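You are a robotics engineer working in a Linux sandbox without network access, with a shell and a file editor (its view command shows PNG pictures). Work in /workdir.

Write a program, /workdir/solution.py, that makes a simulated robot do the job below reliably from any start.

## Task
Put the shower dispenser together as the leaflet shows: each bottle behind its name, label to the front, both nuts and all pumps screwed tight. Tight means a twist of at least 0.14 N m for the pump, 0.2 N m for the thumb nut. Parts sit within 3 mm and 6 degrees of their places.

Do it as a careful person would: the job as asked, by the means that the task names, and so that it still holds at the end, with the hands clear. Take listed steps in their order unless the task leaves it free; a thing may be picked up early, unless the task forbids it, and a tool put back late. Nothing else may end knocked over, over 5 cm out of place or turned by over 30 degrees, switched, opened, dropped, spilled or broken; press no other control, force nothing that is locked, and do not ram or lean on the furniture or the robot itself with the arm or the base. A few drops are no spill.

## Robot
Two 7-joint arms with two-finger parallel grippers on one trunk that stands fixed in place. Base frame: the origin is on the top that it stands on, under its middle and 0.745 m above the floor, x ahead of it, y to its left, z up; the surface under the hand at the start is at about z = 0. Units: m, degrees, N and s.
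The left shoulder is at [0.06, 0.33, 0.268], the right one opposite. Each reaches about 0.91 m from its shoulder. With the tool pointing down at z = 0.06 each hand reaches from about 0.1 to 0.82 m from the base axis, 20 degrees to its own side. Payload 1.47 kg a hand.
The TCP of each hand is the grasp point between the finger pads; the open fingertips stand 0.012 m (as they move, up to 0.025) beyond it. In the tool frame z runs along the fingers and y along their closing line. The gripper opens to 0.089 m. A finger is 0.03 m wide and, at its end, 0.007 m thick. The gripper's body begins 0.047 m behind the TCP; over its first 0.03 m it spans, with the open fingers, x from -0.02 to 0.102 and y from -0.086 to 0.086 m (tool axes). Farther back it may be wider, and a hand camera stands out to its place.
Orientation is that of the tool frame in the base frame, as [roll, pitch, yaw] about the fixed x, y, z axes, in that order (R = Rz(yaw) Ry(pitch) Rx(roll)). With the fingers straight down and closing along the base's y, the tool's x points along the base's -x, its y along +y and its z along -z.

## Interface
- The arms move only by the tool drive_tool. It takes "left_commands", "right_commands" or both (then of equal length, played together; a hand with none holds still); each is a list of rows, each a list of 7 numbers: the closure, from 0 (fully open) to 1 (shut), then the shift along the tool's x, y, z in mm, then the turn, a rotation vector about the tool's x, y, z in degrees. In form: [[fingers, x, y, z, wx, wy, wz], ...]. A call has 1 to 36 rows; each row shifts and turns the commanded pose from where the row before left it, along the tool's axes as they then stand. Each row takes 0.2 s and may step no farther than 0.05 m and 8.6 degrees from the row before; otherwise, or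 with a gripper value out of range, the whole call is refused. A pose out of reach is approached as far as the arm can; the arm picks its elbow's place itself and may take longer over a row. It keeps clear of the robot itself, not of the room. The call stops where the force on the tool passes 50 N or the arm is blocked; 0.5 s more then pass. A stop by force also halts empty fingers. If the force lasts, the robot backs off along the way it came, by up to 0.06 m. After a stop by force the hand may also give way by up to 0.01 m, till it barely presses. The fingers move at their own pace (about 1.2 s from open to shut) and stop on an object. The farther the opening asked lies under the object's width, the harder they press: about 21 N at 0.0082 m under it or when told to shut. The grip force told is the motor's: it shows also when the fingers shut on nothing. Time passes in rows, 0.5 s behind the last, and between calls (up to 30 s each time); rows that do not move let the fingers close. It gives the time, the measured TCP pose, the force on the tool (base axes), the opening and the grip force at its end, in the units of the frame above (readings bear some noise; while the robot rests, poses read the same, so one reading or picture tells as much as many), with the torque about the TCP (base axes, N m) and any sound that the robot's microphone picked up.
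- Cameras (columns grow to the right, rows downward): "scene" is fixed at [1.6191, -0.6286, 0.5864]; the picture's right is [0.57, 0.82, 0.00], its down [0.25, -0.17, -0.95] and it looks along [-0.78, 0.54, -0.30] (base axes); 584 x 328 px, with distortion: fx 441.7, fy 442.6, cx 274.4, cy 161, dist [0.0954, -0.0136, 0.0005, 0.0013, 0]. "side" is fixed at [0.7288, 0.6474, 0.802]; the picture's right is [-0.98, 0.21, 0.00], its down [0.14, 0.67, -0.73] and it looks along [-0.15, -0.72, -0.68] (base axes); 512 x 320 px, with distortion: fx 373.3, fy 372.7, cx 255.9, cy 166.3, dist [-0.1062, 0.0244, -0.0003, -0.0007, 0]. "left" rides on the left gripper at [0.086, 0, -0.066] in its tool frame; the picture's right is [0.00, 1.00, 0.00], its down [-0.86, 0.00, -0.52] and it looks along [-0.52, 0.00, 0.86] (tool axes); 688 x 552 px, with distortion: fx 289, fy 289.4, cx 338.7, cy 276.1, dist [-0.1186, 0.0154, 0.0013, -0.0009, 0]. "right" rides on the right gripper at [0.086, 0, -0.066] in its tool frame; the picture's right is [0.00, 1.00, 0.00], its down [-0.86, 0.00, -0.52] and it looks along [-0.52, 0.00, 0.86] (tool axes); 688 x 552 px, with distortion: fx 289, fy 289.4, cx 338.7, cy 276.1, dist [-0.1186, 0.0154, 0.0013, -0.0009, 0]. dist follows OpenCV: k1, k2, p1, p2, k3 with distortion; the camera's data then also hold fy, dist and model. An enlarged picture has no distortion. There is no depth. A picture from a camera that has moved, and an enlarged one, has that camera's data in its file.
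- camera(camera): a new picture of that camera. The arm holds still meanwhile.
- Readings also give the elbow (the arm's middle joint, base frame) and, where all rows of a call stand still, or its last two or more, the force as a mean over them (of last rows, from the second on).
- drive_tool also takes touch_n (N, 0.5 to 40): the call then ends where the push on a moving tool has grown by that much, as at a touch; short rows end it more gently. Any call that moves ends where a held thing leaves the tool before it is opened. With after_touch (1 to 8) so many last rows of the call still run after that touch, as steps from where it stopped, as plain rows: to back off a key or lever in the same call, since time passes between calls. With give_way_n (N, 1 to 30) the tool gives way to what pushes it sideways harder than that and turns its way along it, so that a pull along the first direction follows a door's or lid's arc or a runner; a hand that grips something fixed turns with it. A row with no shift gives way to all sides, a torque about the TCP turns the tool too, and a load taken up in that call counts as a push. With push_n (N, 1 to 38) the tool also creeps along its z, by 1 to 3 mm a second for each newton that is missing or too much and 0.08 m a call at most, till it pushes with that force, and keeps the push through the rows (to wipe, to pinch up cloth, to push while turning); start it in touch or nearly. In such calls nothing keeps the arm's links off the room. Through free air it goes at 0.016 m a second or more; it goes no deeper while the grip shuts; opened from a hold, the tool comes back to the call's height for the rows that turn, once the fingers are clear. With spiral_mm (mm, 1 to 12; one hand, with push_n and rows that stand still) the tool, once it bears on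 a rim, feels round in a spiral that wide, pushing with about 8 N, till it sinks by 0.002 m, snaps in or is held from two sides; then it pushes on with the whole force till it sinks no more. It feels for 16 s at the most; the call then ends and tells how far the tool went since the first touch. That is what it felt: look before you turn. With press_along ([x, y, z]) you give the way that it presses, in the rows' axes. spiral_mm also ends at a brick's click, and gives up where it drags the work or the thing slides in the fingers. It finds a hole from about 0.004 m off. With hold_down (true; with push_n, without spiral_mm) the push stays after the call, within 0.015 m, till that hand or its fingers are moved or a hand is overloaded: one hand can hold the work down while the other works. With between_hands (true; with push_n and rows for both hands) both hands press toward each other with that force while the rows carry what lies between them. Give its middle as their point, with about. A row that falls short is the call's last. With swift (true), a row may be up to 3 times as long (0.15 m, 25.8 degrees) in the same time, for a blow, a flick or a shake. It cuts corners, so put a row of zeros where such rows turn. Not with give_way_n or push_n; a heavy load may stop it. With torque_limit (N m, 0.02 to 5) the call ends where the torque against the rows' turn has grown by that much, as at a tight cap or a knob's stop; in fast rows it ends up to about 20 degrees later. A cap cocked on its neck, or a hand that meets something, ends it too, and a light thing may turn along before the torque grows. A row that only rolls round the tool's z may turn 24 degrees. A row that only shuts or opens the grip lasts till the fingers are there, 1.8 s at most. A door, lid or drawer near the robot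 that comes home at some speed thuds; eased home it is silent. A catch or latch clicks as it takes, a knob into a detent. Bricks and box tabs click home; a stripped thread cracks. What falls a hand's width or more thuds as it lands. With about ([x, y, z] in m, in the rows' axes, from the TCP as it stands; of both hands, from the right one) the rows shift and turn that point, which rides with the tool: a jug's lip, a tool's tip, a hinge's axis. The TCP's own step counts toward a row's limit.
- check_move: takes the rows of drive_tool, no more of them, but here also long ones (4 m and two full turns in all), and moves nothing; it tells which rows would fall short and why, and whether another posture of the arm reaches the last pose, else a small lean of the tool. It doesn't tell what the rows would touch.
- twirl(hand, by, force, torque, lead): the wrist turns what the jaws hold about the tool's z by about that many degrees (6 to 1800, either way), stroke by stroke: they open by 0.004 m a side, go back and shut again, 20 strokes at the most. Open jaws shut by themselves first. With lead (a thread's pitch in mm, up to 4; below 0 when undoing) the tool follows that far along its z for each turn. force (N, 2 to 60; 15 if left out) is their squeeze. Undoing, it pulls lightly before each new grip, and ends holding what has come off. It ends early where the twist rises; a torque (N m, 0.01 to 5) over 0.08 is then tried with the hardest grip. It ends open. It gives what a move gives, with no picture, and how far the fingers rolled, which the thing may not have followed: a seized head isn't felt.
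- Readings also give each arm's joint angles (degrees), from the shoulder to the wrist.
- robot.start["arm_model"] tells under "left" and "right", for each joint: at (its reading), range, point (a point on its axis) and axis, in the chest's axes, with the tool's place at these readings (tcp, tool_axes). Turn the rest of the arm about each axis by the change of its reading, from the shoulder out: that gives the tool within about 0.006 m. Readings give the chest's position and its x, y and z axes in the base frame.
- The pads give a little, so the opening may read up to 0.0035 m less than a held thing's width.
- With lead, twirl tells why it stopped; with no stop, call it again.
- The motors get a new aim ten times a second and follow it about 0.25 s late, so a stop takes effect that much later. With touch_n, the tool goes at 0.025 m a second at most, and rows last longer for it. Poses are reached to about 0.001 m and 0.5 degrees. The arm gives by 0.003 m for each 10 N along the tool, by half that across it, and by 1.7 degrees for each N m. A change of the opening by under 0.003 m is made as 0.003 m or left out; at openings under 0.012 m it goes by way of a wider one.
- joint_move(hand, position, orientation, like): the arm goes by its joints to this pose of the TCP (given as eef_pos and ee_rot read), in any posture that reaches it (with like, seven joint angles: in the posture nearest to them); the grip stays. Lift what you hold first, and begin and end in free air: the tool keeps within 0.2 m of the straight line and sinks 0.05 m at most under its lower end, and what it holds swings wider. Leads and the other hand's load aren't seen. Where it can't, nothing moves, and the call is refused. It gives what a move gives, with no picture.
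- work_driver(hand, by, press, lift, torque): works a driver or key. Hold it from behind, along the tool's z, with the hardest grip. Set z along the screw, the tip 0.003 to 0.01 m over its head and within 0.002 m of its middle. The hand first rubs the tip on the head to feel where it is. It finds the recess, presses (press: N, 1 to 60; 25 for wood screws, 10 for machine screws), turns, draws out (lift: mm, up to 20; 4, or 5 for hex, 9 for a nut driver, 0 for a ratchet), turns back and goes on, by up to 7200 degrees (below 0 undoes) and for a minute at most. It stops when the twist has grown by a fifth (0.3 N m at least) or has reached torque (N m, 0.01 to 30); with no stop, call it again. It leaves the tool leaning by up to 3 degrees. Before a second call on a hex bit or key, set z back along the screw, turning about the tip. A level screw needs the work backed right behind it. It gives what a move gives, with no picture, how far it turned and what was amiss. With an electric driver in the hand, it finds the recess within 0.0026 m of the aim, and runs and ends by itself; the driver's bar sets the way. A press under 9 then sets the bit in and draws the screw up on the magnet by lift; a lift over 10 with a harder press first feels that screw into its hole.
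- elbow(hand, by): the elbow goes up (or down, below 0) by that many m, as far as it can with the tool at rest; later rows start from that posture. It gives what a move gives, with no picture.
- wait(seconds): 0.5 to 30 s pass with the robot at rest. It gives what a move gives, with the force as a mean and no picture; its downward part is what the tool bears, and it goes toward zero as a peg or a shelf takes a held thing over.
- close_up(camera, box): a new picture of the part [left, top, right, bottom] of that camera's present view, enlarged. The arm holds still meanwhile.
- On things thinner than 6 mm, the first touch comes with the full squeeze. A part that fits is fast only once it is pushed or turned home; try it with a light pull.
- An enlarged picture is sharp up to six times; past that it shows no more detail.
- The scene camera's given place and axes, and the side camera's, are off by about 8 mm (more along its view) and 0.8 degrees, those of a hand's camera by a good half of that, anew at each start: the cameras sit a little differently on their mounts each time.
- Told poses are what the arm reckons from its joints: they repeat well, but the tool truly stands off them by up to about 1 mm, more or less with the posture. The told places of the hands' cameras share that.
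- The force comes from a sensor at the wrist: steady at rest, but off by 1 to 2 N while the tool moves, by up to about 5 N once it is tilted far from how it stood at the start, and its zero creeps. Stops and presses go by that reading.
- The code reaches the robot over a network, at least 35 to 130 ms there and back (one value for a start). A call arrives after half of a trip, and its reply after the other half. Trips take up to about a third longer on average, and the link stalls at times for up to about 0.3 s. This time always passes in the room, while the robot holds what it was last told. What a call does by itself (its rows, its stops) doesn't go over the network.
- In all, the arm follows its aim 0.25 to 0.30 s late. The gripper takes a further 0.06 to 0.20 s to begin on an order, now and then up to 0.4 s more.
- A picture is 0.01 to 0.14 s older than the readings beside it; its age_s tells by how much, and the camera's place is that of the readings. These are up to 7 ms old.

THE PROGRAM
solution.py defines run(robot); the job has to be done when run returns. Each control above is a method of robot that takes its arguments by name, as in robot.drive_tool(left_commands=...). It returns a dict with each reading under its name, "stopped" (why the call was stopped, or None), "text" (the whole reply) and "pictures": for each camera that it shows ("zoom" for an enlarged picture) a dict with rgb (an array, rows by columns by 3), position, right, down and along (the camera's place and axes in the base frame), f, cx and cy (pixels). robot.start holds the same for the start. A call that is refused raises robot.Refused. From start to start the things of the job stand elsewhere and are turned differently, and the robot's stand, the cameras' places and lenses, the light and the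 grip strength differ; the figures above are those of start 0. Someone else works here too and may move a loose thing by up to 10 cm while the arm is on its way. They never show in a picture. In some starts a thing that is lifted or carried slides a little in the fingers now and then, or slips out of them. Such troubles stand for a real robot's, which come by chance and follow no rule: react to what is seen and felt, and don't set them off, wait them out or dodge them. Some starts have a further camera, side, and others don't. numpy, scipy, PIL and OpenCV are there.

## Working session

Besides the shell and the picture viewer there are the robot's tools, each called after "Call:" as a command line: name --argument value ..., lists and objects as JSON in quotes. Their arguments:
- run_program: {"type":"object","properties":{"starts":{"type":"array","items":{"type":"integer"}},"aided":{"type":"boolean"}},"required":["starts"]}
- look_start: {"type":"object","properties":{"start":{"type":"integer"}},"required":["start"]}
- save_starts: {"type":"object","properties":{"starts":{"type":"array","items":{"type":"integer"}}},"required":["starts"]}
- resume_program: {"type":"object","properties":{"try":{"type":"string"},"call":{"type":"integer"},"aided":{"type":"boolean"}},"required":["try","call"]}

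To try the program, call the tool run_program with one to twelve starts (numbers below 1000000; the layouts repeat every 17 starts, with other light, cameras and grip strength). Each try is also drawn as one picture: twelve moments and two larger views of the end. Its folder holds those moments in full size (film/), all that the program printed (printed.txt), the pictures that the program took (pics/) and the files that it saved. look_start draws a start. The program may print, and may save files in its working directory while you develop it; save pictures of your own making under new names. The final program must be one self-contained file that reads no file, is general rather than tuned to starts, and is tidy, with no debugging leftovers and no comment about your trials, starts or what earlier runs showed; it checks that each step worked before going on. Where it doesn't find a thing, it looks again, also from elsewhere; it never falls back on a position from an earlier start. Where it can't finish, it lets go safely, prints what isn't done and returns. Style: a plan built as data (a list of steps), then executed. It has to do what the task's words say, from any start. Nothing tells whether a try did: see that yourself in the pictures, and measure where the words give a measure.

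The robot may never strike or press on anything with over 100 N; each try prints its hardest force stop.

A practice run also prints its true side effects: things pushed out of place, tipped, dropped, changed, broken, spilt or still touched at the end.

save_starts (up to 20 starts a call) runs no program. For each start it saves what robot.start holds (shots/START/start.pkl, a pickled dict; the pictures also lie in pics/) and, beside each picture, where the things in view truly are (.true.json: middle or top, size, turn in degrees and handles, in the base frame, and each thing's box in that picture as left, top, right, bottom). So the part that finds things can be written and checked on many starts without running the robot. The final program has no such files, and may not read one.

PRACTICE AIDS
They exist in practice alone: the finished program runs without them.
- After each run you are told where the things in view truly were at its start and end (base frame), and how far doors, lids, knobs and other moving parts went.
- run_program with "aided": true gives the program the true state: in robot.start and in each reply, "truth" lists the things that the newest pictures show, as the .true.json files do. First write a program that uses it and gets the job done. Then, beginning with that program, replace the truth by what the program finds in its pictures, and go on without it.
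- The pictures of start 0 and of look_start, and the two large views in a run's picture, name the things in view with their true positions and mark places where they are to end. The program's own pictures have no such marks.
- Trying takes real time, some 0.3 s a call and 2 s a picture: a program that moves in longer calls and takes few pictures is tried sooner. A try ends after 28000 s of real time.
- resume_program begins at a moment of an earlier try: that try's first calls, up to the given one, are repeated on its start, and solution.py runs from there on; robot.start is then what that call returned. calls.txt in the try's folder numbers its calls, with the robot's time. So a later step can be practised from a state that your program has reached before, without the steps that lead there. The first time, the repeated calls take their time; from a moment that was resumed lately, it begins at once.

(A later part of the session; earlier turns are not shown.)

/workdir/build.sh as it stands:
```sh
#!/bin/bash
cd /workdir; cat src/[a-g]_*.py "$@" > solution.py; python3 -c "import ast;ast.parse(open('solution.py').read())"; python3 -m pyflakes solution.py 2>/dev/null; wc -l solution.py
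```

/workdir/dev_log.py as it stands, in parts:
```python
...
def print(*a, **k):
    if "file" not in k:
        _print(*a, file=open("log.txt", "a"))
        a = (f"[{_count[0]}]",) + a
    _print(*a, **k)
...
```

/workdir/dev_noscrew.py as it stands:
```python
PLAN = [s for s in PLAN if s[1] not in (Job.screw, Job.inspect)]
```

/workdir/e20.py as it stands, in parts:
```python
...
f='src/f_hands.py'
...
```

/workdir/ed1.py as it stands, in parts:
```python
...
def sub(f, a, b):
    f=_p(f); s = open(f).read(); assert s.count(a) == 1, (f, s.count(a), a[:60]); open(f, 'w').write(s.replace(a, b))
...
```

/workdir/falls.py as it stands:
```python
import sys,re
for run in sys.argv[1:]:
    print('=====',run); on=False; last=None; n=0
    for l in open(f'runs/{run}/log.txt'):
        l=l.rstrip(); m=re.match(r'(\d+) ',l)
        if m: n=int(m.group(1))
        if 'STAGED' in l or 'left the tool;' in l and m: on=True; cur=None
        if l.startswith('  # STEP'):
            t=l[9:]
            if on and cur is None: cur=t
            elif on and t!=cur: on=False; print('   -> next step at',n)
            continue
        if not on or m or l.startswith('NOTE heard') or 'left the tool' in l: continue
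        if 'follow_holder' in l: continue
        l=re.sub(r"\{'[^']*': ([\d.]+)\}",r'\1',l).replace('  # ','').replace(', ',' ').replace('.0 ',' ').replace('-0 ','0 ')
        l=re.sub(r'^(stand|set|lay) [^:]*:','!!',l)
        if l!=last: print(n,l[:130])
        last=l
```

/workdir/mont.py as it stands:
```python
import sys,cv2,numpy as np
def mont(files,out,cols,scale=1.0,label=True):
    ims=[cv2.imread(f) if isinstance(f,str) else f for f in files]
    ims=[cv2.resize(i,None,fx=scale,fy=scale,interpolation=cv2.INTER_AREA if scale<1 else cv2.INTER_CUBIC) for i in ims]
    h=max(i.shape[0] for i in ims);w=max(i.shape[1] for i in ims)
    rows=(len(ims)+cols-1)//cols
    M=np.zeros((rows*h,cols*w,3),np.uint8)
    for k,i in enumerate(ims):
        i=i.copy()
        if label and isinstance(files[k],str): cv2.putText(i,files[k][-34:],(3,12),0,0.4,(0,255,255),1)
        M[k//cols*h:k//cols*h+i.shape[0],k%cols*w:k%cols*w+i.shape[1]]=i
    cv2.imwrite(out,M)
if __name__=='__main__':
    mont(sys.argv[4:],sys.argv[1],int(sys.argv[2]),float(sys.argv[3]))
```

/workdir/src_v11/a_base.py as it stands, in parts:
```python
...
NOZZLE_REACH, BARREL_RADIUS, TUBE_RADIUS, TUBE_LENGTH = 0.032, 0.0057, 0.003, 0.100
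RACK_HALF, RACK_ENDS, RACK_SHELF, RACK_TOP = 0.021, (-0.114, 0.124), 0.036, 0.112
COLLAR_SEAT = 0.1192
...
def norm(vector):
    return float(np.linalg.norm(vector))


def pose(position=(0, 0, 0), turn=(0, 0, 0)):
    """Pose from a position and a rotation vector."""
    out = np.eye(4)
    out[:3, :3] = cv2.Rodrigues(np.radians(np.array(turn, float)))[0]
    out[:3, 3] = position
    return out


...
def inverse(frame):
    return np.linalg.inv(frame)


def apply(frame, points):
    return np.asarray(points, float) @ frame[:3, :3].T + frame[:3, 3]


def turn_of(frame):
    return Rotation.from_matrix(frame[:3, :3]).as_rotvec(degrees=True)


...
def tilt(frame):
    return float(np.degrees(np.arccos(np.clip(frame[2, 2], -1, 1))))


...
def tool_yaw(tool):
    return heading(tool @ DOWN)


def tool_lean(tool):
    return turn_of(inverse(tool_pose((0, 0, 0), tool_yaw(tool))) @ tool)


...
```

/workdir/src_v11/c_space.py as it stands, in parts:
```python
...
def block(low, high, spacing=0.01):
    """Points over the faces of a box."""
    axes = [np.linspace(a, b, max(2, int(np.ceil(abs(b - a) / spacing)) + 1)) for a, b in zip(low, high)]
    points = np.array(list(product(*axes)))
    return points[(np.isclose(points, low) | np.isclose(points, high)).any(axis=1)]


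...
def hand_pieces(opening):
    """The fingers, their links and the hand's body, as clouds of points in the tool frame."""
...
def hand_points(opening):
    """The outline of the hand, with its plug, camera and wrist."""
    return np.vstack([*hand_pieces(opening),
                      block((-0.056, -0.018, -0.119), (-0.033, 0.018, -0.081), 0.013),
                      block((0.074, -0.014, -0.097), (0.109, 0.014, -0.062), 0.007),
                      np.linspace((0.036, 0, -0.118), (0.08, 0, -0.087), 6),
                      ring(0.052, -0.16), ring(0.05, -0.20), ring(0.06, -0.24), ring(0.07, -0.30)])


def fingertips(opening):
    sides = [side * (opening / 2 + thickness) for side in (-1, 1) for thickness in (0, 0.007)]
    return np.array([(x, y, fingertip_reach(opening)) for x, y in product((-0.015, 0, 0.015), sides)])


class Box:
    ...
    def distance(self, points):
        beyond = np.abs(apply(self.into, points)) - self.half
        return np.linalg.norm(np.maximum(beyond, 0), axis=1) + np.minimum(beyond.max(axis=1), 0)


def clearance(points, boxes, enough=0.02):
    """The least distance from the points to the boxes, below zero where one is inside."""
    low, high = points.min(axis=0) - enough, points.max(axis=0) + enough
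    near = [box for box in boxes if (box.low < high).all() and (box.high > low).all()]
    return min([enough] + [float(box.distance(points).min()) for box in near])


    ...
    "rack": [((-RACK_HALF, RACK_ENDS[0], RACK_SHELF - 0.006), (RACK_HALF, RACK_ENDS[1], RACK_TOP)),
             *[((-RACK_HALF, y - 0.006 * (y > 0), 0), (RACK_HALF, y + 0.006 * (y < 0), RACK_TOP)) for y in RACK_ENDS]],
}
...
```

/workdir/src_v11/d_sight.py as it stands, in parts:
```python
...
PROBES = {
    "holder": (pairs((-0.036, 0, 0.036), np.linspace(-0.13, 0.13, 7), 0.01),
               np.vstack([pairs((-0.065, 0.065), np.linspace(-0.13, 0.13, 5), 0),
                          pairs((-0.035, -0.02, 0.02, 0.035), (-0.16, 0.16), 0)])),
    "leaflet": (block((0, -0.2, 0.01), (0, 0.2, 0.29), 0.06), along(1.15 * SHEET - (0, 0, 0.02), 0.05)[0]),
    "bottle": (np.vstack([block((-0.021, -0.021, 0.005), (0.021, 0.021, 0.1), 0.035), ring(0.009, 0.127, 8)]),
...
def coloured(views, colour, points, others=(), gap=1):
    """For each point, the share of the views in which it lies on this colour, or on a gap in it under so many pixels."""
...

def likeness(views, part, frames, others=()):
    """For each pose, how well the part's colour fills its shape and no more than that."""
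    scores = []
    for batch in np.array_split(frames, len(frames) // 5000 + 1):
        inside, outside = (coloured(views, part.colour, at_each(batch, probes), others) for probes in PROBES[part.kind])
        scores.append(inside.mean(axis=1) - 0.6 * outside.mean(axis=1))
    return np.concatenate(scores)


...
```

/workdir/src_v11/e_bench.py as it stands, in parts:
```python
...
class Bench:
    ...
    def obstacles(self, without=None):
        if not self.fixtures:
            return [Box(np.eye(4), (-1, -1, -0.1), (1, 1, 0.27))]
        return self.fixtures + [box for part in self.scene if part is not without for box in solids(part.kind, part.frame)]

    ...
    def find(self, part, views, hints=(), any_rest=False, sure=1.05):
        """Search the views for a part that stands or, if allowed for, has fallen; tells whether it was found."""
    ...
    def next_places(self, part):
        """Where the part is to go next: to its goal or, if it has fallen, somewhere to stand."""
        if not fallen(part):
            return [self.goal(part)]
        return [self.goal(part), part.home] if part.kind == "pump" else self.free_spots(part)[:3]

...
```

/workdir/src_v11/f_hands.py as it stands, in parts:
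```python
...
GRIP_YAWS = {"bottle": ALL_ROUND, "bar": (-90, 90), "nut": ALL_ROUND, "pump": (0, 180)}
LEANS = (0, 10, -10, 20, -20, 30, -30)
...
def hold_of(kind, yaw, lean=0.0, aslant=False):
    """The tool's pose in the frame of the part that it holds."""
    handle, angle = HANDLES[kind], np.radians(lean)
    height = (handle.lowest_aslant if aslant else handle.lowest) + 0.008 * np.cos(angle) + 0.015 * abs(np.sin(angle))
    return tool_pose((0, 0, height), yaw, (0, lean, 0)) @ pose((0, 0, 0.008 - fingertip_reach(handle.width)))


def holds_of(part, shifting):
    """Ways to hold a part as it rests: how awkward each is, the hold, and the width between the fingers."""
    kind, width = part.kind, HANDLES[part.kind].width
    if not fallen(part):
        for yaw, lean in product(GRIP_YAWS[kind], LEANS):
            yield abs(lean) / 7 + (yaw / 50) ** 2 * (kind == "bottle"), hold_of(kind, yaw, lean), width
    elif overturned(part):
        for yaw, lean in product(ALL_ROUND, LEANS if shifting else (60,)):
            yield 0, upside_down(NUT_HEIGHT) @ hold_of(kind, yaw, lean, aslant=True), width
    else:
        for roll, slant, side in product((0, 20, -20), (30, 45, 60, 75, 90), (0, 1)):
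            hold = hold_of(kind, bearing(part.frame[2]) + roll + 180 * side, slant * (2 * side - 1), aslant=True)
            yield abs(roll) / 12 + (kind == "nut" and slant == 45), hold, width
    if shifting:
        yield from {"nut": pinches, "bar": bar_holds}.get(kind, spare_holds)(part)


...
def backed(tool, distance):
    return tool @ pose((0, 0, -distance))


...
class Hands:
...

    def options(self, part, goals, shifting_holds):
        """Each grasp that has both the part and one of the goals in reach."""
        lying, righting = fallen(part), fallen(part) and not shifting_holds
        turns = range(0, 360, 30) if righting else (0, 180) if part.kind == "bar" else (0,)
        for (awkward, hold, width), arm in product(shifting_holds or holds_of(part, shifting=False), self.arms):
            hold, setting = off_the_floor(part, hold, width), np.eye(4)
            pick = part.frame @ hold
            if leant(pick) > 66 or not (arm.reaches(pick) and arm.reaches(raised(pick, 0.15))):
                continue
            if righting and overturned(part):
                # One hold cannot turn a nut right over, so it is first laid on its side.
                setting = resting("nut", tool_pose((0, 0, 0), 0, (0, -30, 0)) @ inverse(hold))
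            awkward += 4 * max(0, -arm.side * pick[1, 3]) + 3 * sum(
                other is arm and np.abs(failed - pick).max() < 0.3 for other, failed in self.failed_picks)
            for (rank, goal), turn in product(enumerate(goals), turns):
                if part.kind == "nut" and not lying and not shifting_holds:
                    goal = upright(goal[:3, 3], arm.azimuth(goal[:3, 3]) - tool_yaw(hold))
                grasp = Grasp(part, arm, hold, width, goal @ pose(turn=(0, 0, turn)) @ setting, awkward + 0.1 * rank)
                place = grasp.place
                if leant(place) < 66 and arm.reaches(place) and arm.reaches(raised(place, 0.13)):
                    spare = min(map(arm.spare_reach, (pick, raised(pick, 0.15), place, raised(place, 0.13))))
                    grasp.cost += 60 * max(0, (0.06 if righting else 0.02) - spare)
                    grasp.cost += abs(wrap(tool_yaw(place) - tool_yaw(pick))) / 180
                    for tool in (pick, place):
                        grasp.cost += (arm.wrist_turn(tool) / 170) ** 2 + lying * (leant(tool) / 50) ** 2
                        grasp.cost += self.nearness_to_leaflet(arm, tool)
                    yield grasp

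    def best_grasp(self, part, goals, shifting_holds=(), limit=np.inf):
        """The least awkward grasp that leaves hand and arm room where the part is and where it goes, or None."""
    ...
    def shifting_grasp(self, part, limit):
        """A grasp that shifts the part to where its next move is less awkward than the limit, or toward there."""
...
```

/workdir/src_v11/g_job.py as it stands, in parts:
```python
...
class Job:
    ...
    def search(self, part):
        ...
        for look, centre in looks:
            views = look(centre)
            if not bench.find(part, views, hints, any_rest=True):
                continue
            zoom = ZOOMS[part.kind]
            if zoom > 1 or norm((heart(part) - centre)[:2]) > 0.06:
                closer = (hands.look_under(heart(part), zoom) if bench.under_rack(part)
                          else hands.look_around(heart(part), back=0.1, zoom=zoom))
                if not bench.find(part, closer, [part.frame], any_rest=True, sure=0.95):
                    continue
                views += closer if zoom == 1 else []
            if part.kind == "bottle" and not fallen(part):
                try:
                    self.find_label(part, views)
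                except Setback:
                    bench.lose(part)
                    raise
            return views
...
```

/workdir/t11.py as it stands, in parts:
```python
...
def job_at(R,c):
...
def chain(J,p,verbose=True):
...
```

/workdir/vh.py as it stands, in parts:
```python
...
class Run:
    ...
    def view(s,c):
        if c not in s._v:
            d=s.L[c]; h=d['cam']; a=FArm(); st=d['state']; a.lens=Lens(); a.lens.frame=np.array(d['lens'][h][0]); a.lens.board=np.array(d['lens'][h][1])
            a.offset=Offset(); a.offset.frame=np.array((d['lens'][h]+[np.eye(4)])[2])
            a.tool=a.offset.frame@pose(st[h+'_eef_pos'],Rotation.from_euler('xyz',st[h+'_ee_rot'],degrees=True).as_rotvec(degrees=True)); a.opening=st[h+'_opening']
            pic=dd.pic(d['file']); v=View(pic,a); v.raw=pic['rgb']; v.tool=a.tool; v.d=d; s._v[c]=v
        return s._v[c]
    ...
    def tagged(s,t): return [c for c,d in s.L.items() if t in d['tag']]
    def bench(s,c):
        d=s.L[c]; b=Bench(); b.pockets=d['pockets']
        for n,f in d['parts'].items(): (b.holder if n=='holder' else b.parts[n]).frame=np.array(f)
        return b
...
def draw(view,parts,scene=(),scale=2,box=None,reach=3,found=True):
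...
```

```bash
cd /workdir && cat > t94.py <<'E'
from t39 import *
for run,c,name,op in (('050_start65',427,'pump 2',.0248),('050_start74',384,'pump 1',.048)):
    R=Run(run); J=job_at(R,c); B=J.bench; p=B.parts[name]; tool=R.view(c).tool; boxes=B.obstacles(p); pts=hand_points(op)
    for d in np.arange(0,.076,.005):
        P=apply(backed(tool,-d),pts); bx=min(boxes,key=lambda b:b.distance(P).min()); k=bx.distance(P)
        print(round(75-d*1000),round(backed(tool,-d)[2,3]*1000),round(k.min()*1000,1),pts[k.argmin()]*1000,apply(inverse(B.holder.frame),(bx.low+bx.high)/2)*1000)
E
python3 t94.py; python3 falls.py 050_start74 | awk '$1>=557' | head -8;  python3 falls.py 050_start83 | awk '$1>=750' | head -14; python3 falls.py 050_start41 | awk '$1>=490' | head -12
```

```text
75 116 19.7 [16.  19.4 -5.9] [ -0.1  -0.1 120.3]
70 111 16.9 [ 21.5  35.8 -47. ] [ -0.2 122.1 136.8]
65 106 14.3 [ 21.5  35.8 -47. ] [ -0.2 122.1 136.8]
60 102 13.2 [ 21.5  35.8 -47. ] [ -0.2 122.1 136.8]
55 97 12.9 [ 21.5  35.8 -47. ] [ -0.2 122.1 136.8]
50 92 12.6 [ 21.5  35.8 -47. ] [ -0.2 122.1 136.8]
45 87 10.3 [ 19.5  41.4 -47. ] [ -0.1  -0.1 120.3]
40 82 7.2 [ 19.5  41.4 -47. ] [ -0.1  -0.1 120.3]
35 77 6.5 [ 19.5  41.4 -47. ] [ -0.1  -0.1 120.3]
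30 72 6.3 [ 19.5  41.4 -47. ] [ -0.1  -0.1 120.3]
25 67 5.7 [ 20.9  41.4 -61. ] [ -0.1  -0.1 120.3]
20 62 5.2 [ 20.9  41.4 -61. ] [ -0.1  -0.1 120.3]
15 57 5.4 [ 20.9  41.4 -61. ] [ -0.1  -0.1 120.3]
10 52 4.2 [ 22.3  41.4 -75. ] [ -0.1  -0.1 120.3]
5 47 3.9 [ 22.3  41.4 -75. ] [ -0.1  -0.1 120.3]
0 42 4.9 [ 22.3  41.4 -75. ] [ -0.1  -0.1 120.3]
75 208 38.6 [16.  31.  22.1] [ 46.  270.7 140.3]
70 203 35.4 [16.  31.  22.1] [ 46.  270.7 140.3]
65 198 32.6 [16.  31.  22.1] [ 46.  270.7 140.3]
60 193 30.3 [16.  31.  22.1] [ 46.  270.7 140.3]
55 188 28.8 [16.  31.  22.1] [ 46.  270.7 140.3]
50 183 28.1 [16.  31.  22.1] [ 46.  270.7 140.3]
45 178 27.2 [10.  37.  12.1] [ 46.  270.7 140.3]
40 173 26.5 [10.  37.  12.1] [ 46.  270.7 140.3]
35 168 24.1 [ 16.  -31.   22.1] [ 41.  270.2  71.5]
30 163 19.1 [ 16.  -31.   22.1] [ 41.  270.2  71.5]
25 158 14.1 [ 16.  -31.   22.1] [ 41.  270.2  71.5]
20 153 9.1 [ 16.  -31.   22.1] [ 41.  270.2  71.5]
15 148 4.1 [ 16.  -31.   22.1] [ 41.  270.2  71.5]
10 143 -0.9 [ 16.  -31.   22.1] [ 41.  270.2  71.5]
5 138 -4.8 [ 16.  -31.   22.1] [ 41.  270.2  71.5]
0 133 -4.8 [ 16.  -31.   22.1] [ 41.  270.2  71.5]
===== 050_start74
557 GAVE UP set pump 1 on its thread
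566 STAGED FALL of pump 2 [0.522 0.119 0.298]
578 find pump 2 True 0.53 ('at' [-22.5 230.2 93.7 -17.7 15.4 84.5])
594 find pump 2 True 0.19 [-0.2 0.1 0.4 0.5 -0.8 0.7]
594 recheck pump 3 0.85 0.85 [-0.1 -0.2 0 0 0 -0.0]
598 recheck pump 2 0.93 0.93 [-0.3 -0.2 -0.2 -0.1 0 -0.3]
600 !! the fingers met something on the way to the pump 2
===== 050_start83
754 find pump 1 False 0.17 None
754 !! the pump 1 is not to be found
754 GAVE UP set pump 1 on its thread
784 STAGED FALL of pump 3 [0.394 0.091 0.29]
796 find pump 3 True 0.3 ('at' [-71.6 176.8 17.1 -91.6 -17.5 55.2])
808 find pump 3 True 0.16 [123.1 -58.9 -65 -69.8 108.5 -70.9]
808 !! no hand can get the pump 3 to its place
820 find pump 3 True 0.69 ('at' [-71.4 177 18.1 -95.4 -10.2 62.5])
832 find pump 3 True 0.21 [112.2 -76.1 -65.8 -60.6 116.7 -74.4]
832 !! no hand can get the pump 3 to its place
844 find pump 3 True 0.33 ('at' [-71.4 177.1 18.3 -95 -10.4 62.1])
856 find pump 3 True 0.25 [113.1 -75.4 -65.6 -61.3 116.8 -74.6]
856 !! no hand can get the pump 3 to its place
===== 050_start41
496 find pump 3 True 0.13 ('at' [106.4 183.4 27.3 -6.8 86 44.3])
512 find pump 3 True 0.02 [-0.9 0.2 0.5 -0.4 -0.7 -24.4]
516 recheck pump 3 0.6 0.6 [0.1 0.5 0.1 -0.4 0.4 0.2]
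523 in_fingers pump 3 None 0.22 [0 0 0 0 0 0.0]
525 !! the left hand did not arrive (it met something)
530 in_fingers pump 3 None 0.06 [0 0 0 0 0 -0.0]
546 find pump 3 True 0.31 ('at' [158.8 90.5 17.2 92.3 -31.2 -67.2])
562 find pump 3 True 0.24 [-0.4 1.3 -0.3 -1 -0.2 -4.7]
566 recheck pump 3 0.73 0.73 [-0.1 -0.2 0.7 0.1 0.3 0.0]
572 in_fingers pump 3 None 0.11 [0.9 -1.3 -1.1 -0.4 0 1.0]
587 find pump 3 True 0.58 ('at' [157.9 132 16.8 91.9 -7.1 -45.1])
```

```bash
cd /workdir && cat ed1.py t65.py | head -50; cat > t95.py <<'E'
from t39 import *
R=Run('050_start83')
for c0,c1,name in ((238,250,'pump 1'),(796,808,'pump 3')):
    J=job_at(R,c1); B=J.bench; p=B.parts[name]; f=p.frame
    vs=[R.view(c) for c in R.L if c0<c<=c1 and 'zoom' in R.L[c]['cams']]
    sh=[coloured([v],p.colour,apply(f,PROBES[p.kind][0])).mean() for v in vs]; print(np.round(sh,2).tolist())
    ok=B.find(p,[v for v,s in zip(vs,sh) if s>.2],[f],True,.95); print(ok,ok and err(p.frame,f))
    if ok: chain(J,p)
R=Run('050_start65'); J=job_at(R,427); B=J.bench; tool=R.view(427).tool
for d in (.03,.035,.04):
    print(d,[round(1000*clearance(apply(backed(tool,-d),block((-.02,-y,-.06),(x,y,-.047),.002)),B.obstacles(B.parts['pump 2'])),1) for x,y in ((.024,.051),(.026,.045),(.028,.05),(.03,.04))])
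E
python3 t95.py
```

```text
import re,os
def _p(f): return f if os.path.exists(f) else f'/workdir/src/{f}.py'
def sub(f, a, b):
    f=_p(f); s = open(f).read(); assert s.count(a) == 1, (f, s.count(a), a[:60]); open(f, 'w').write(s.replace(a, b))
def cut(f, a, z, b):
    f=_p(f); s = open(f).read(); assert s.count(a) == 1, (f, s.count(a), a[:60]); i = s.index(a); j = s.index(z, i) if z else len(s); open(f, 'w').write(s[:i] + b + s[j:])
from t11 import *
LE=pickle.load(open('/tmp/le.pkl','rb'))
def true_job(s):
    ts={json.dumps([t['name'],t['centre']]):t for f in glob.glob(f'shots/{s}/pics/*.true.json') for t in (lambda j: j if isinstance(j,list) else j.get('things',j))(json.load(open(f))) if 'centre' in t}.values()
    J=Job.__new__(Job); J.link=Link(Rob); B=J.bench=Bench(); J.hands=Hands(J.link,B); f=B.holder.frame=LE[s][0]
    get=lambda n,ax: sorted((true_frame(t) for t in ts if t['name']==n),key=lambda F:(inverse(f)@F)[ax,3])
    for n in (*BOTTLES,'locking bar'): B.parts[n].frame=get(n,0)[0]
    for n,F in zip(NUTS+PUMPS,get('thumb nut',1)+get('pump',0)): B.parts[n].frame=F
    for p in B.parts.values(): p.home=p.frame
    B.pockets=dict(zip(BOTTLES,POCKET_YS))
    B.fixtures=[Box(f,(-1,-1,-.1),(1,1,-BOARD_TOP)),Box(f,(-.1,-.36,-.1),(.19,.36,0)),Box(f,(-.5,-.27,0),(-.125,.4,.2)),Box(f,(-.5,-.27,0),(-.19,.4,.28))]
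    true_leaflet(B,s)
    first,_,last=(B.parts[n].home[:3,3] for n in PUMPS); B.rack.frame=upright((first+last)/2-UP*RACK_TOP,bearing(last-first)+90); B.fixtures+=solids("bar rest",B.parts["locking bar"].home)
    return J
def ridge(s,arm,tool):
    l=LE[s][1]; edge=apply(upright(l['centre'][:2]+[0],l['yaw']-90),np.linspace((-.03,-.21,.265),(-.03,.21,.265),43))
    return round(1000*np.linalg.norm((SHOULDER[arm.name]+np.linspace(0,1,21)[:,None]*arm.elbow(tool))[:,None]-edge,axis=2).min())
if __name__=='__main__':
  for s in range(17):
    res=[]
    for old in (0,0):
        J=true_job(s); B=J.bench; out=[]
        if old: B.leaflet_ridge=Box(np.eye(4),(5,5,5),(6,6,6))
        for p in B.parts.values():
            g=J.hands.best_grasp(p,[B.goal(p)])
            out.append('NONE' if not g else f"{g.arm.name[0]}{leant(g.place):.0f}:{min(ridge(s,g.arm,t) for t in (p.frame@g.hold,g.place))}"); p.frame=B.goal(p)
        res.append(out)
    print(s,' '.join(a if a==b else f'[{a}>{b}]' for a,b in zip(*res)))
[0.6700000166893005, 0.6499999761581421, 0.0]
True [-0.6 -1.1  0.1  0.1 -0.  10.2]
    NONE None 6 s
    l cost 9.5 goal tilt 88 at [139.2 170.4] lean 22@-1->22@156 spare 0.08 0.27 0.0087 10 s
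    l cost 2.0 goal tilt 0 at [  1.7 -70.4] lean 28@-162->60@-6 spare 0.18 0.19 0.032 0 s
    final l cost 1.5 goal tilt 0 at [  1.7 -70.4] lean 0@41->0@41 spare 0.10 0.10
[0.6899999976158142, 0.6499999761581421, 0.0]
True [-0.5 -0.9 -0.   0.5 -0.7  3.1]
    NONE None 6 s
    l cost 8.2 goal tilt 88 at [106.5 105.4] lean 17@-27->17@-103 spare 0.13 0.21 0.0087 10 s
    l cost 2.6 goal tilt 0 at [-0.3 69.5] lean 28@-34->60@-96 spare 0.13 0.18 0.032 0 s
    final l cost 1.0 goal tilt 0 at [-0.3 69.5] lean 0@40->0@40 spare 0.23 0.23
0.03 [8.0, 7.1, 5.1, 3.1]
0.035 [3.2, 2.7, 2.1, 1.7]
0.04 [0.8, -0.9, -2.1, -2.2]
```

```bash
cd /workdir && (python3 t65.py > /tmp/g_old.txt &) ; cat > t96.py <<'E'
from t39 import *
from mont import mont
ims=[]
for run,cs in (('050_start74',(384,418)),('050_start44',(428,))):
    R=Run(run)
    for c in cs+(R.tagged('take')[-1],)*(run[-1]=='4' and len(cs)==1):
        J=job_at(R,c); ims.append(draw(R.view(c),[J.bench.rack],J.bench.known,1,None,found=False)[60:380])
R=Run('048_start114')
for c in R.tagged('take')[-3::2]:
    J=job_at(R,c); ims.append(draw(R.view(c),[J.bench.rack],J.bench.known,1,None,found=False)[100:420])
mont(ims[:2]+ims[4:],'v/u.png',2,1)
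E
python3 t96.py; sed -n 1,40p t40.py
```

```text
"""MC: fallen parts.  args: seed count kind"""
from t39 import *
rng=np.random.default_rng(int(sys.argv[1])); res=[]; kind=sys.argv[3]
runs=['027_start33','027_start35','027_start40','033_start4','032_start7','027_start15','025_start22','025_start28','025_start29','025_start31']
RR={r:Run(r) for r in runs}; names=list(BOTTLES)+['locking bar']+list(NUTS)+list(PUMPS)
def case(i):
    R=RR[runs[i%len(runs)]]; J=job_at(R,R.tagged('take')[0]); B=J.bench; H=B.holder.frame
    name=rng.choice([n for n in names if B.parts[n].kind==kind]); p=B.parts[name]
    for n in names[:names.index(name)]:
        q=B.parts[n]; q.frame=raised(B.goal(q),-THREADS[q.kind].depth if q.kind in THREADS else 0); B.fitted.add(q)
    boxes=B.obstacles(p); way=(B.goal(p)-p.frame)[:2,3]
    for _ in range(500):
        xy=p.home[:2,3]+way*rng.uniform(0,.7)**2/.7+rng.normal(size=2)*{'bottle':.05,'nut':.035,'pump':.06}[kind]
        tip={'bottle':90,'pump':96,'nut':rng.choice([180,180,90,90,42,0])}[kind]; spin={'bottle':0,'nut':0,'pump':rng.choice([65,-65])}[kind]
        f=pose(np.r_[xy,BOARD_TOP])@resting(kind,pose(turn=Rotation.from_euler('ZYZ',[rng.uniform(0,360),tip,spin],degrees=True).as_rotvec(degrees=True)))
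        pts=apply(f,outline(kind)); pts[:,2]=np.maximum(pts[:,2],BOARD_TOP+.002)
        if clearance(pts,boxes)>.001 and apply(inverse(H),np.r_[xy,0])[0]<.24: break
    p.frame=f; return R,J,p,tip
if __name__=='__main__':
  for i in range(int(sys.argv[2])):
    R,J,p,tip=case(i); f=p.frame; H=J.bench.holder.frame; t0=time.process_time(); k=chain(J,p,False); res.append(k)
    if k<0:
        print(i,R.name,round(heading(H)),p.name,tip,(inverse(H)@f)[:2,3]*1000,'axis',round(wrap(bearing(f[:3,2])-heading(H))),'stuck at',(inverse(H)@p.frame)[:2,3]*1000,round(tilt(p.frame)),'under' if J.bench.under_rack(p) else '',round(time.process_time()-t0),'s',flush=True)
        if len(sys.argv)>4: picks(J,p,1)
  res=np.array(res); print('steps',np.bincount(res[res>=0]),'none',(res<0).mean())
```

View /workdir/v/u.png

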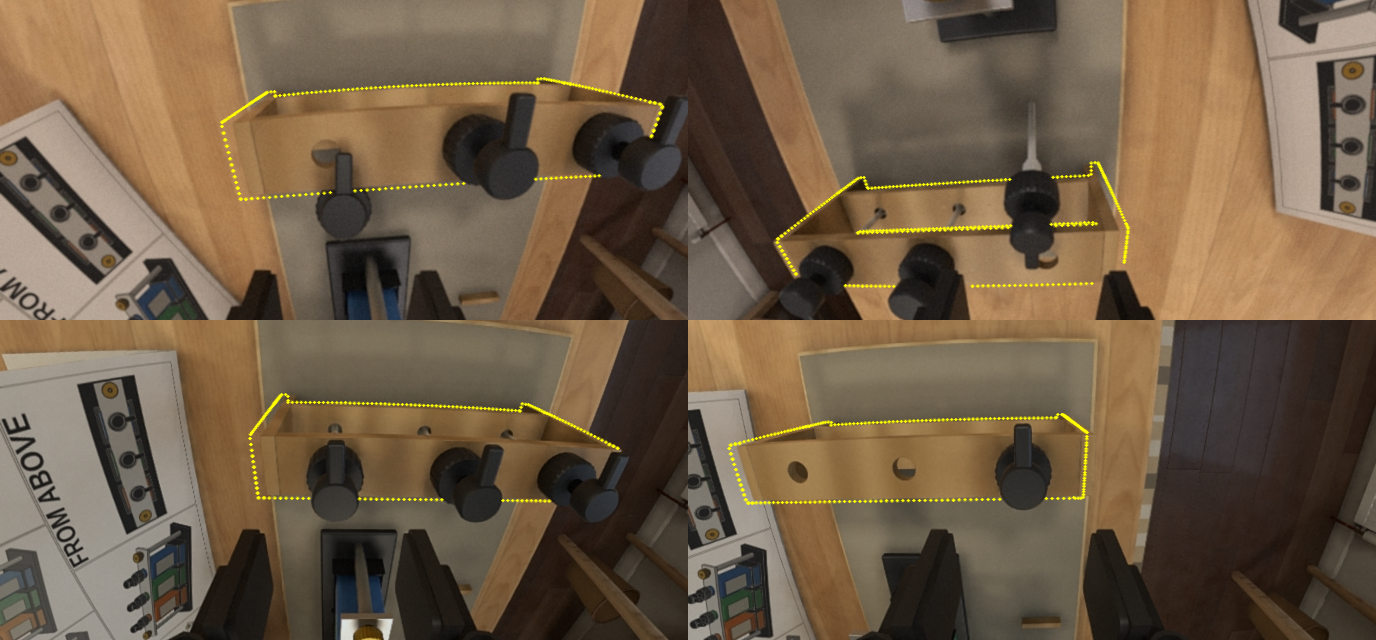

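```bash
cd /workdir && sleep 45; cat /tmp/g_old.txt | wc -l; python3 - <<'E'
from ed1 import *
sub('a_base','0.021, (-0.114, 0.124), 0.036, 0.112','0.021, (-0.118, 0.118), 0.036, 0.112')
sub('c_space','y - 0.006 * (y > 0), 0), (RACK_HALF, y + 0.006 * (y < 0)','y - 0.012 * (y > 0), 0), (RACK_HALF, y + 0.012 * (y < 0)')
sub('c_space','''    return np.vstack([*hand_pieces(opening),
''','''    return np.vstack([*hand_pieces(opening), block((-0.02, -0.049, -0.048), (0.026, 0.049, -0.047), 0.012),
''')
sub('f_hands','''        for yaw, lean in product(GRIP_YAWS[kind], LEANS):
            yield abs(lean) / 7 + (yaw / 50) ** 2 * (kind == "bottle"), hold_of(kind, yaw, lean), width
''','''        # A pump that leans on something is taken with the near ends of the pads.
        offsets = (0, 0.009, -0.009) if kind == "pump" and tilt(part.frame) > 5 else (0,)
        for yaw, lean, offset in product(GRIP_YAWS[kind], LEANS, offsets):
            awkward = abs(lean) / 7 + (yaw / 50) ** 2 * (kind == "bottle") + 100 * abs(offset)
            yield awkward, pose((offset, 0, 0)) @ hold_of(kind, yaw, lean), width
''')
sub('f_hands','''            awkward += 4 * max(0, -arm.side * pick[1, 3]) + 3 * sum(
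                other is arm and np.abs(failed - pick).max() < 0.3 for other, failed in self.failed_picks)
''','''            awkward += 4 * max(0, -arm.side * pick[1, 3]) + self.likeness_to_failures(arm, pick)
''')
sub('f_hands','''    def options(self''','''    def likeness_to_failures(self, arm, pick):
        """A pick that has failed is not tried in just the same way again."""
        changes = [inverse(failed) @ pick for other, failed in self.failed_picks if other is arm]
        return sum(4 / (1 + 50 * norm(change[:3, 3]) + norm(turn_of(change)) / 10) for change in changes)

    def options(self''')
sub('g_job','''                if not bench.find(part, closer, [part.frame], any_rest=True, sure=0.95):
''','''                if not bench.find(part, showing(closer, part), [part.frame], any_rest=True, sure=0.95):
''')
sub('d_sight','''def likeness(views''','''def showing(views, part):
    """The views in which nothing hides the part, provided that these are enough to place it."""
    inside = apply(part.frame, PROBES[part.kind][0])
    open_views = [view for view in views if coloured([view], part.colour, inside).mean() > 0.15]
    return open_views if len(open_views) > 1 else views


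def likeness(views''')
E
cat > t95.py <<'E'
from t39 import *
for run,c,name in (('050_start65',427,'pump 2'),('050_start74',384,'pump 1'),('050_start65',607,'pump 3')):
    R=Run(run); J=job_at(R,c); p=J.bench.parts[name]; f=p.frame; print(run)
    g=J.hands.best_grasp(p,J.bench.next_places(p)) or J.hands.shifting_grasp(p,np.inf)
    if g: print(g.hold[:3,3]*1000,tool_lean(f@g.hold),tool_yaw(f@g.hold),'tips',clearance(apply(f@g.hold,fingertips(g.opening)),J.bench.obstacles(p)))
    chain(J,p)
E
python3 t95.py
```

```text
17
050_start65
[-10.7  14.5 -19.4] [-8.  0.  0.] -62.34229063742529 tips 0.008018250493323609
    l cost 5.9 goal tilt 88 at [165.  159.4] lean 8@-130->8@-75 spare 0.20 0.05 0.0087 18 s
    l cost 2.4 goal tilt 0 at [ 0.9 -0.3] lean 28@16->60@-87 spare 0.19 0.11 0.032 0 s
    final l cost 0.5 goal tilt 0 at [ 0.9 -0.3] lean 0@38->0@38 spare 0.11 0.11
050_start74
[-14.4   0.   31. ] [-1.6 -0.3  0. ] 41.19060857740019 tips 0.00470508758265455
    final l cost 4.3 goal tilt 0 at [  0.9 -70.5] lean 2@-46->20@1 spare 0.20 0.19
050_start65
[-9.   0.  27.3] [  1.6 -12.3  -0. ] 73.87154922917304 tips 0.0006499655938222611
    final l cost 2.5 goal tilt 0 at [ 0.6 70.7] lean 12@-100->0@-161 spare 0.13 0.16
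```

```bash
cd /workdir && python3 t65.py > /tmp/g_new.txt; diff /tmp/g_old.txt /tmp/g_new.txt; (for k in nut bottle; do SRC=src_v11 timeout 270 python3 t40.py 5 40 $k; done > /tmp/mc_old.txt 2>&1 &); for k in nut bottle; do timeout 270 python3 t40.py 5 40 $k; done > /tmp/mc_new.txt 2>&1; sleep 5; cat /tmp/mc_old.txt; echo; cat /tmp/mc_new.txt
```

```text
2c2
< 1 r0:316 r0:284 r0:234 l0:97 l10:116 l10:132 l0:147 l0:149 l0:132
---
> 1 r0:316 r0:284 r0:234 l0:97 l10:116 l10:134 l0:147 l0:149 l0:132
7c7
< 6 r0:451 r0:432 r0:398 r0:417 l0:131 l10:98 l0:160 l0:141 l10:122
---
> 6 r0:451 r0:432 r0:398 r0:417 l0:131 l10:112 l0:160 l0:141 l10:122
steps [ 0 17 20  2  1] none 0.0

steps [ 0 17 21  1  1] none 0.0
```

```bash
cd /workdir
./build.sh dev_noscrew.py dev_drop.py dev_log.py
```

```text
2159 solution.py
```

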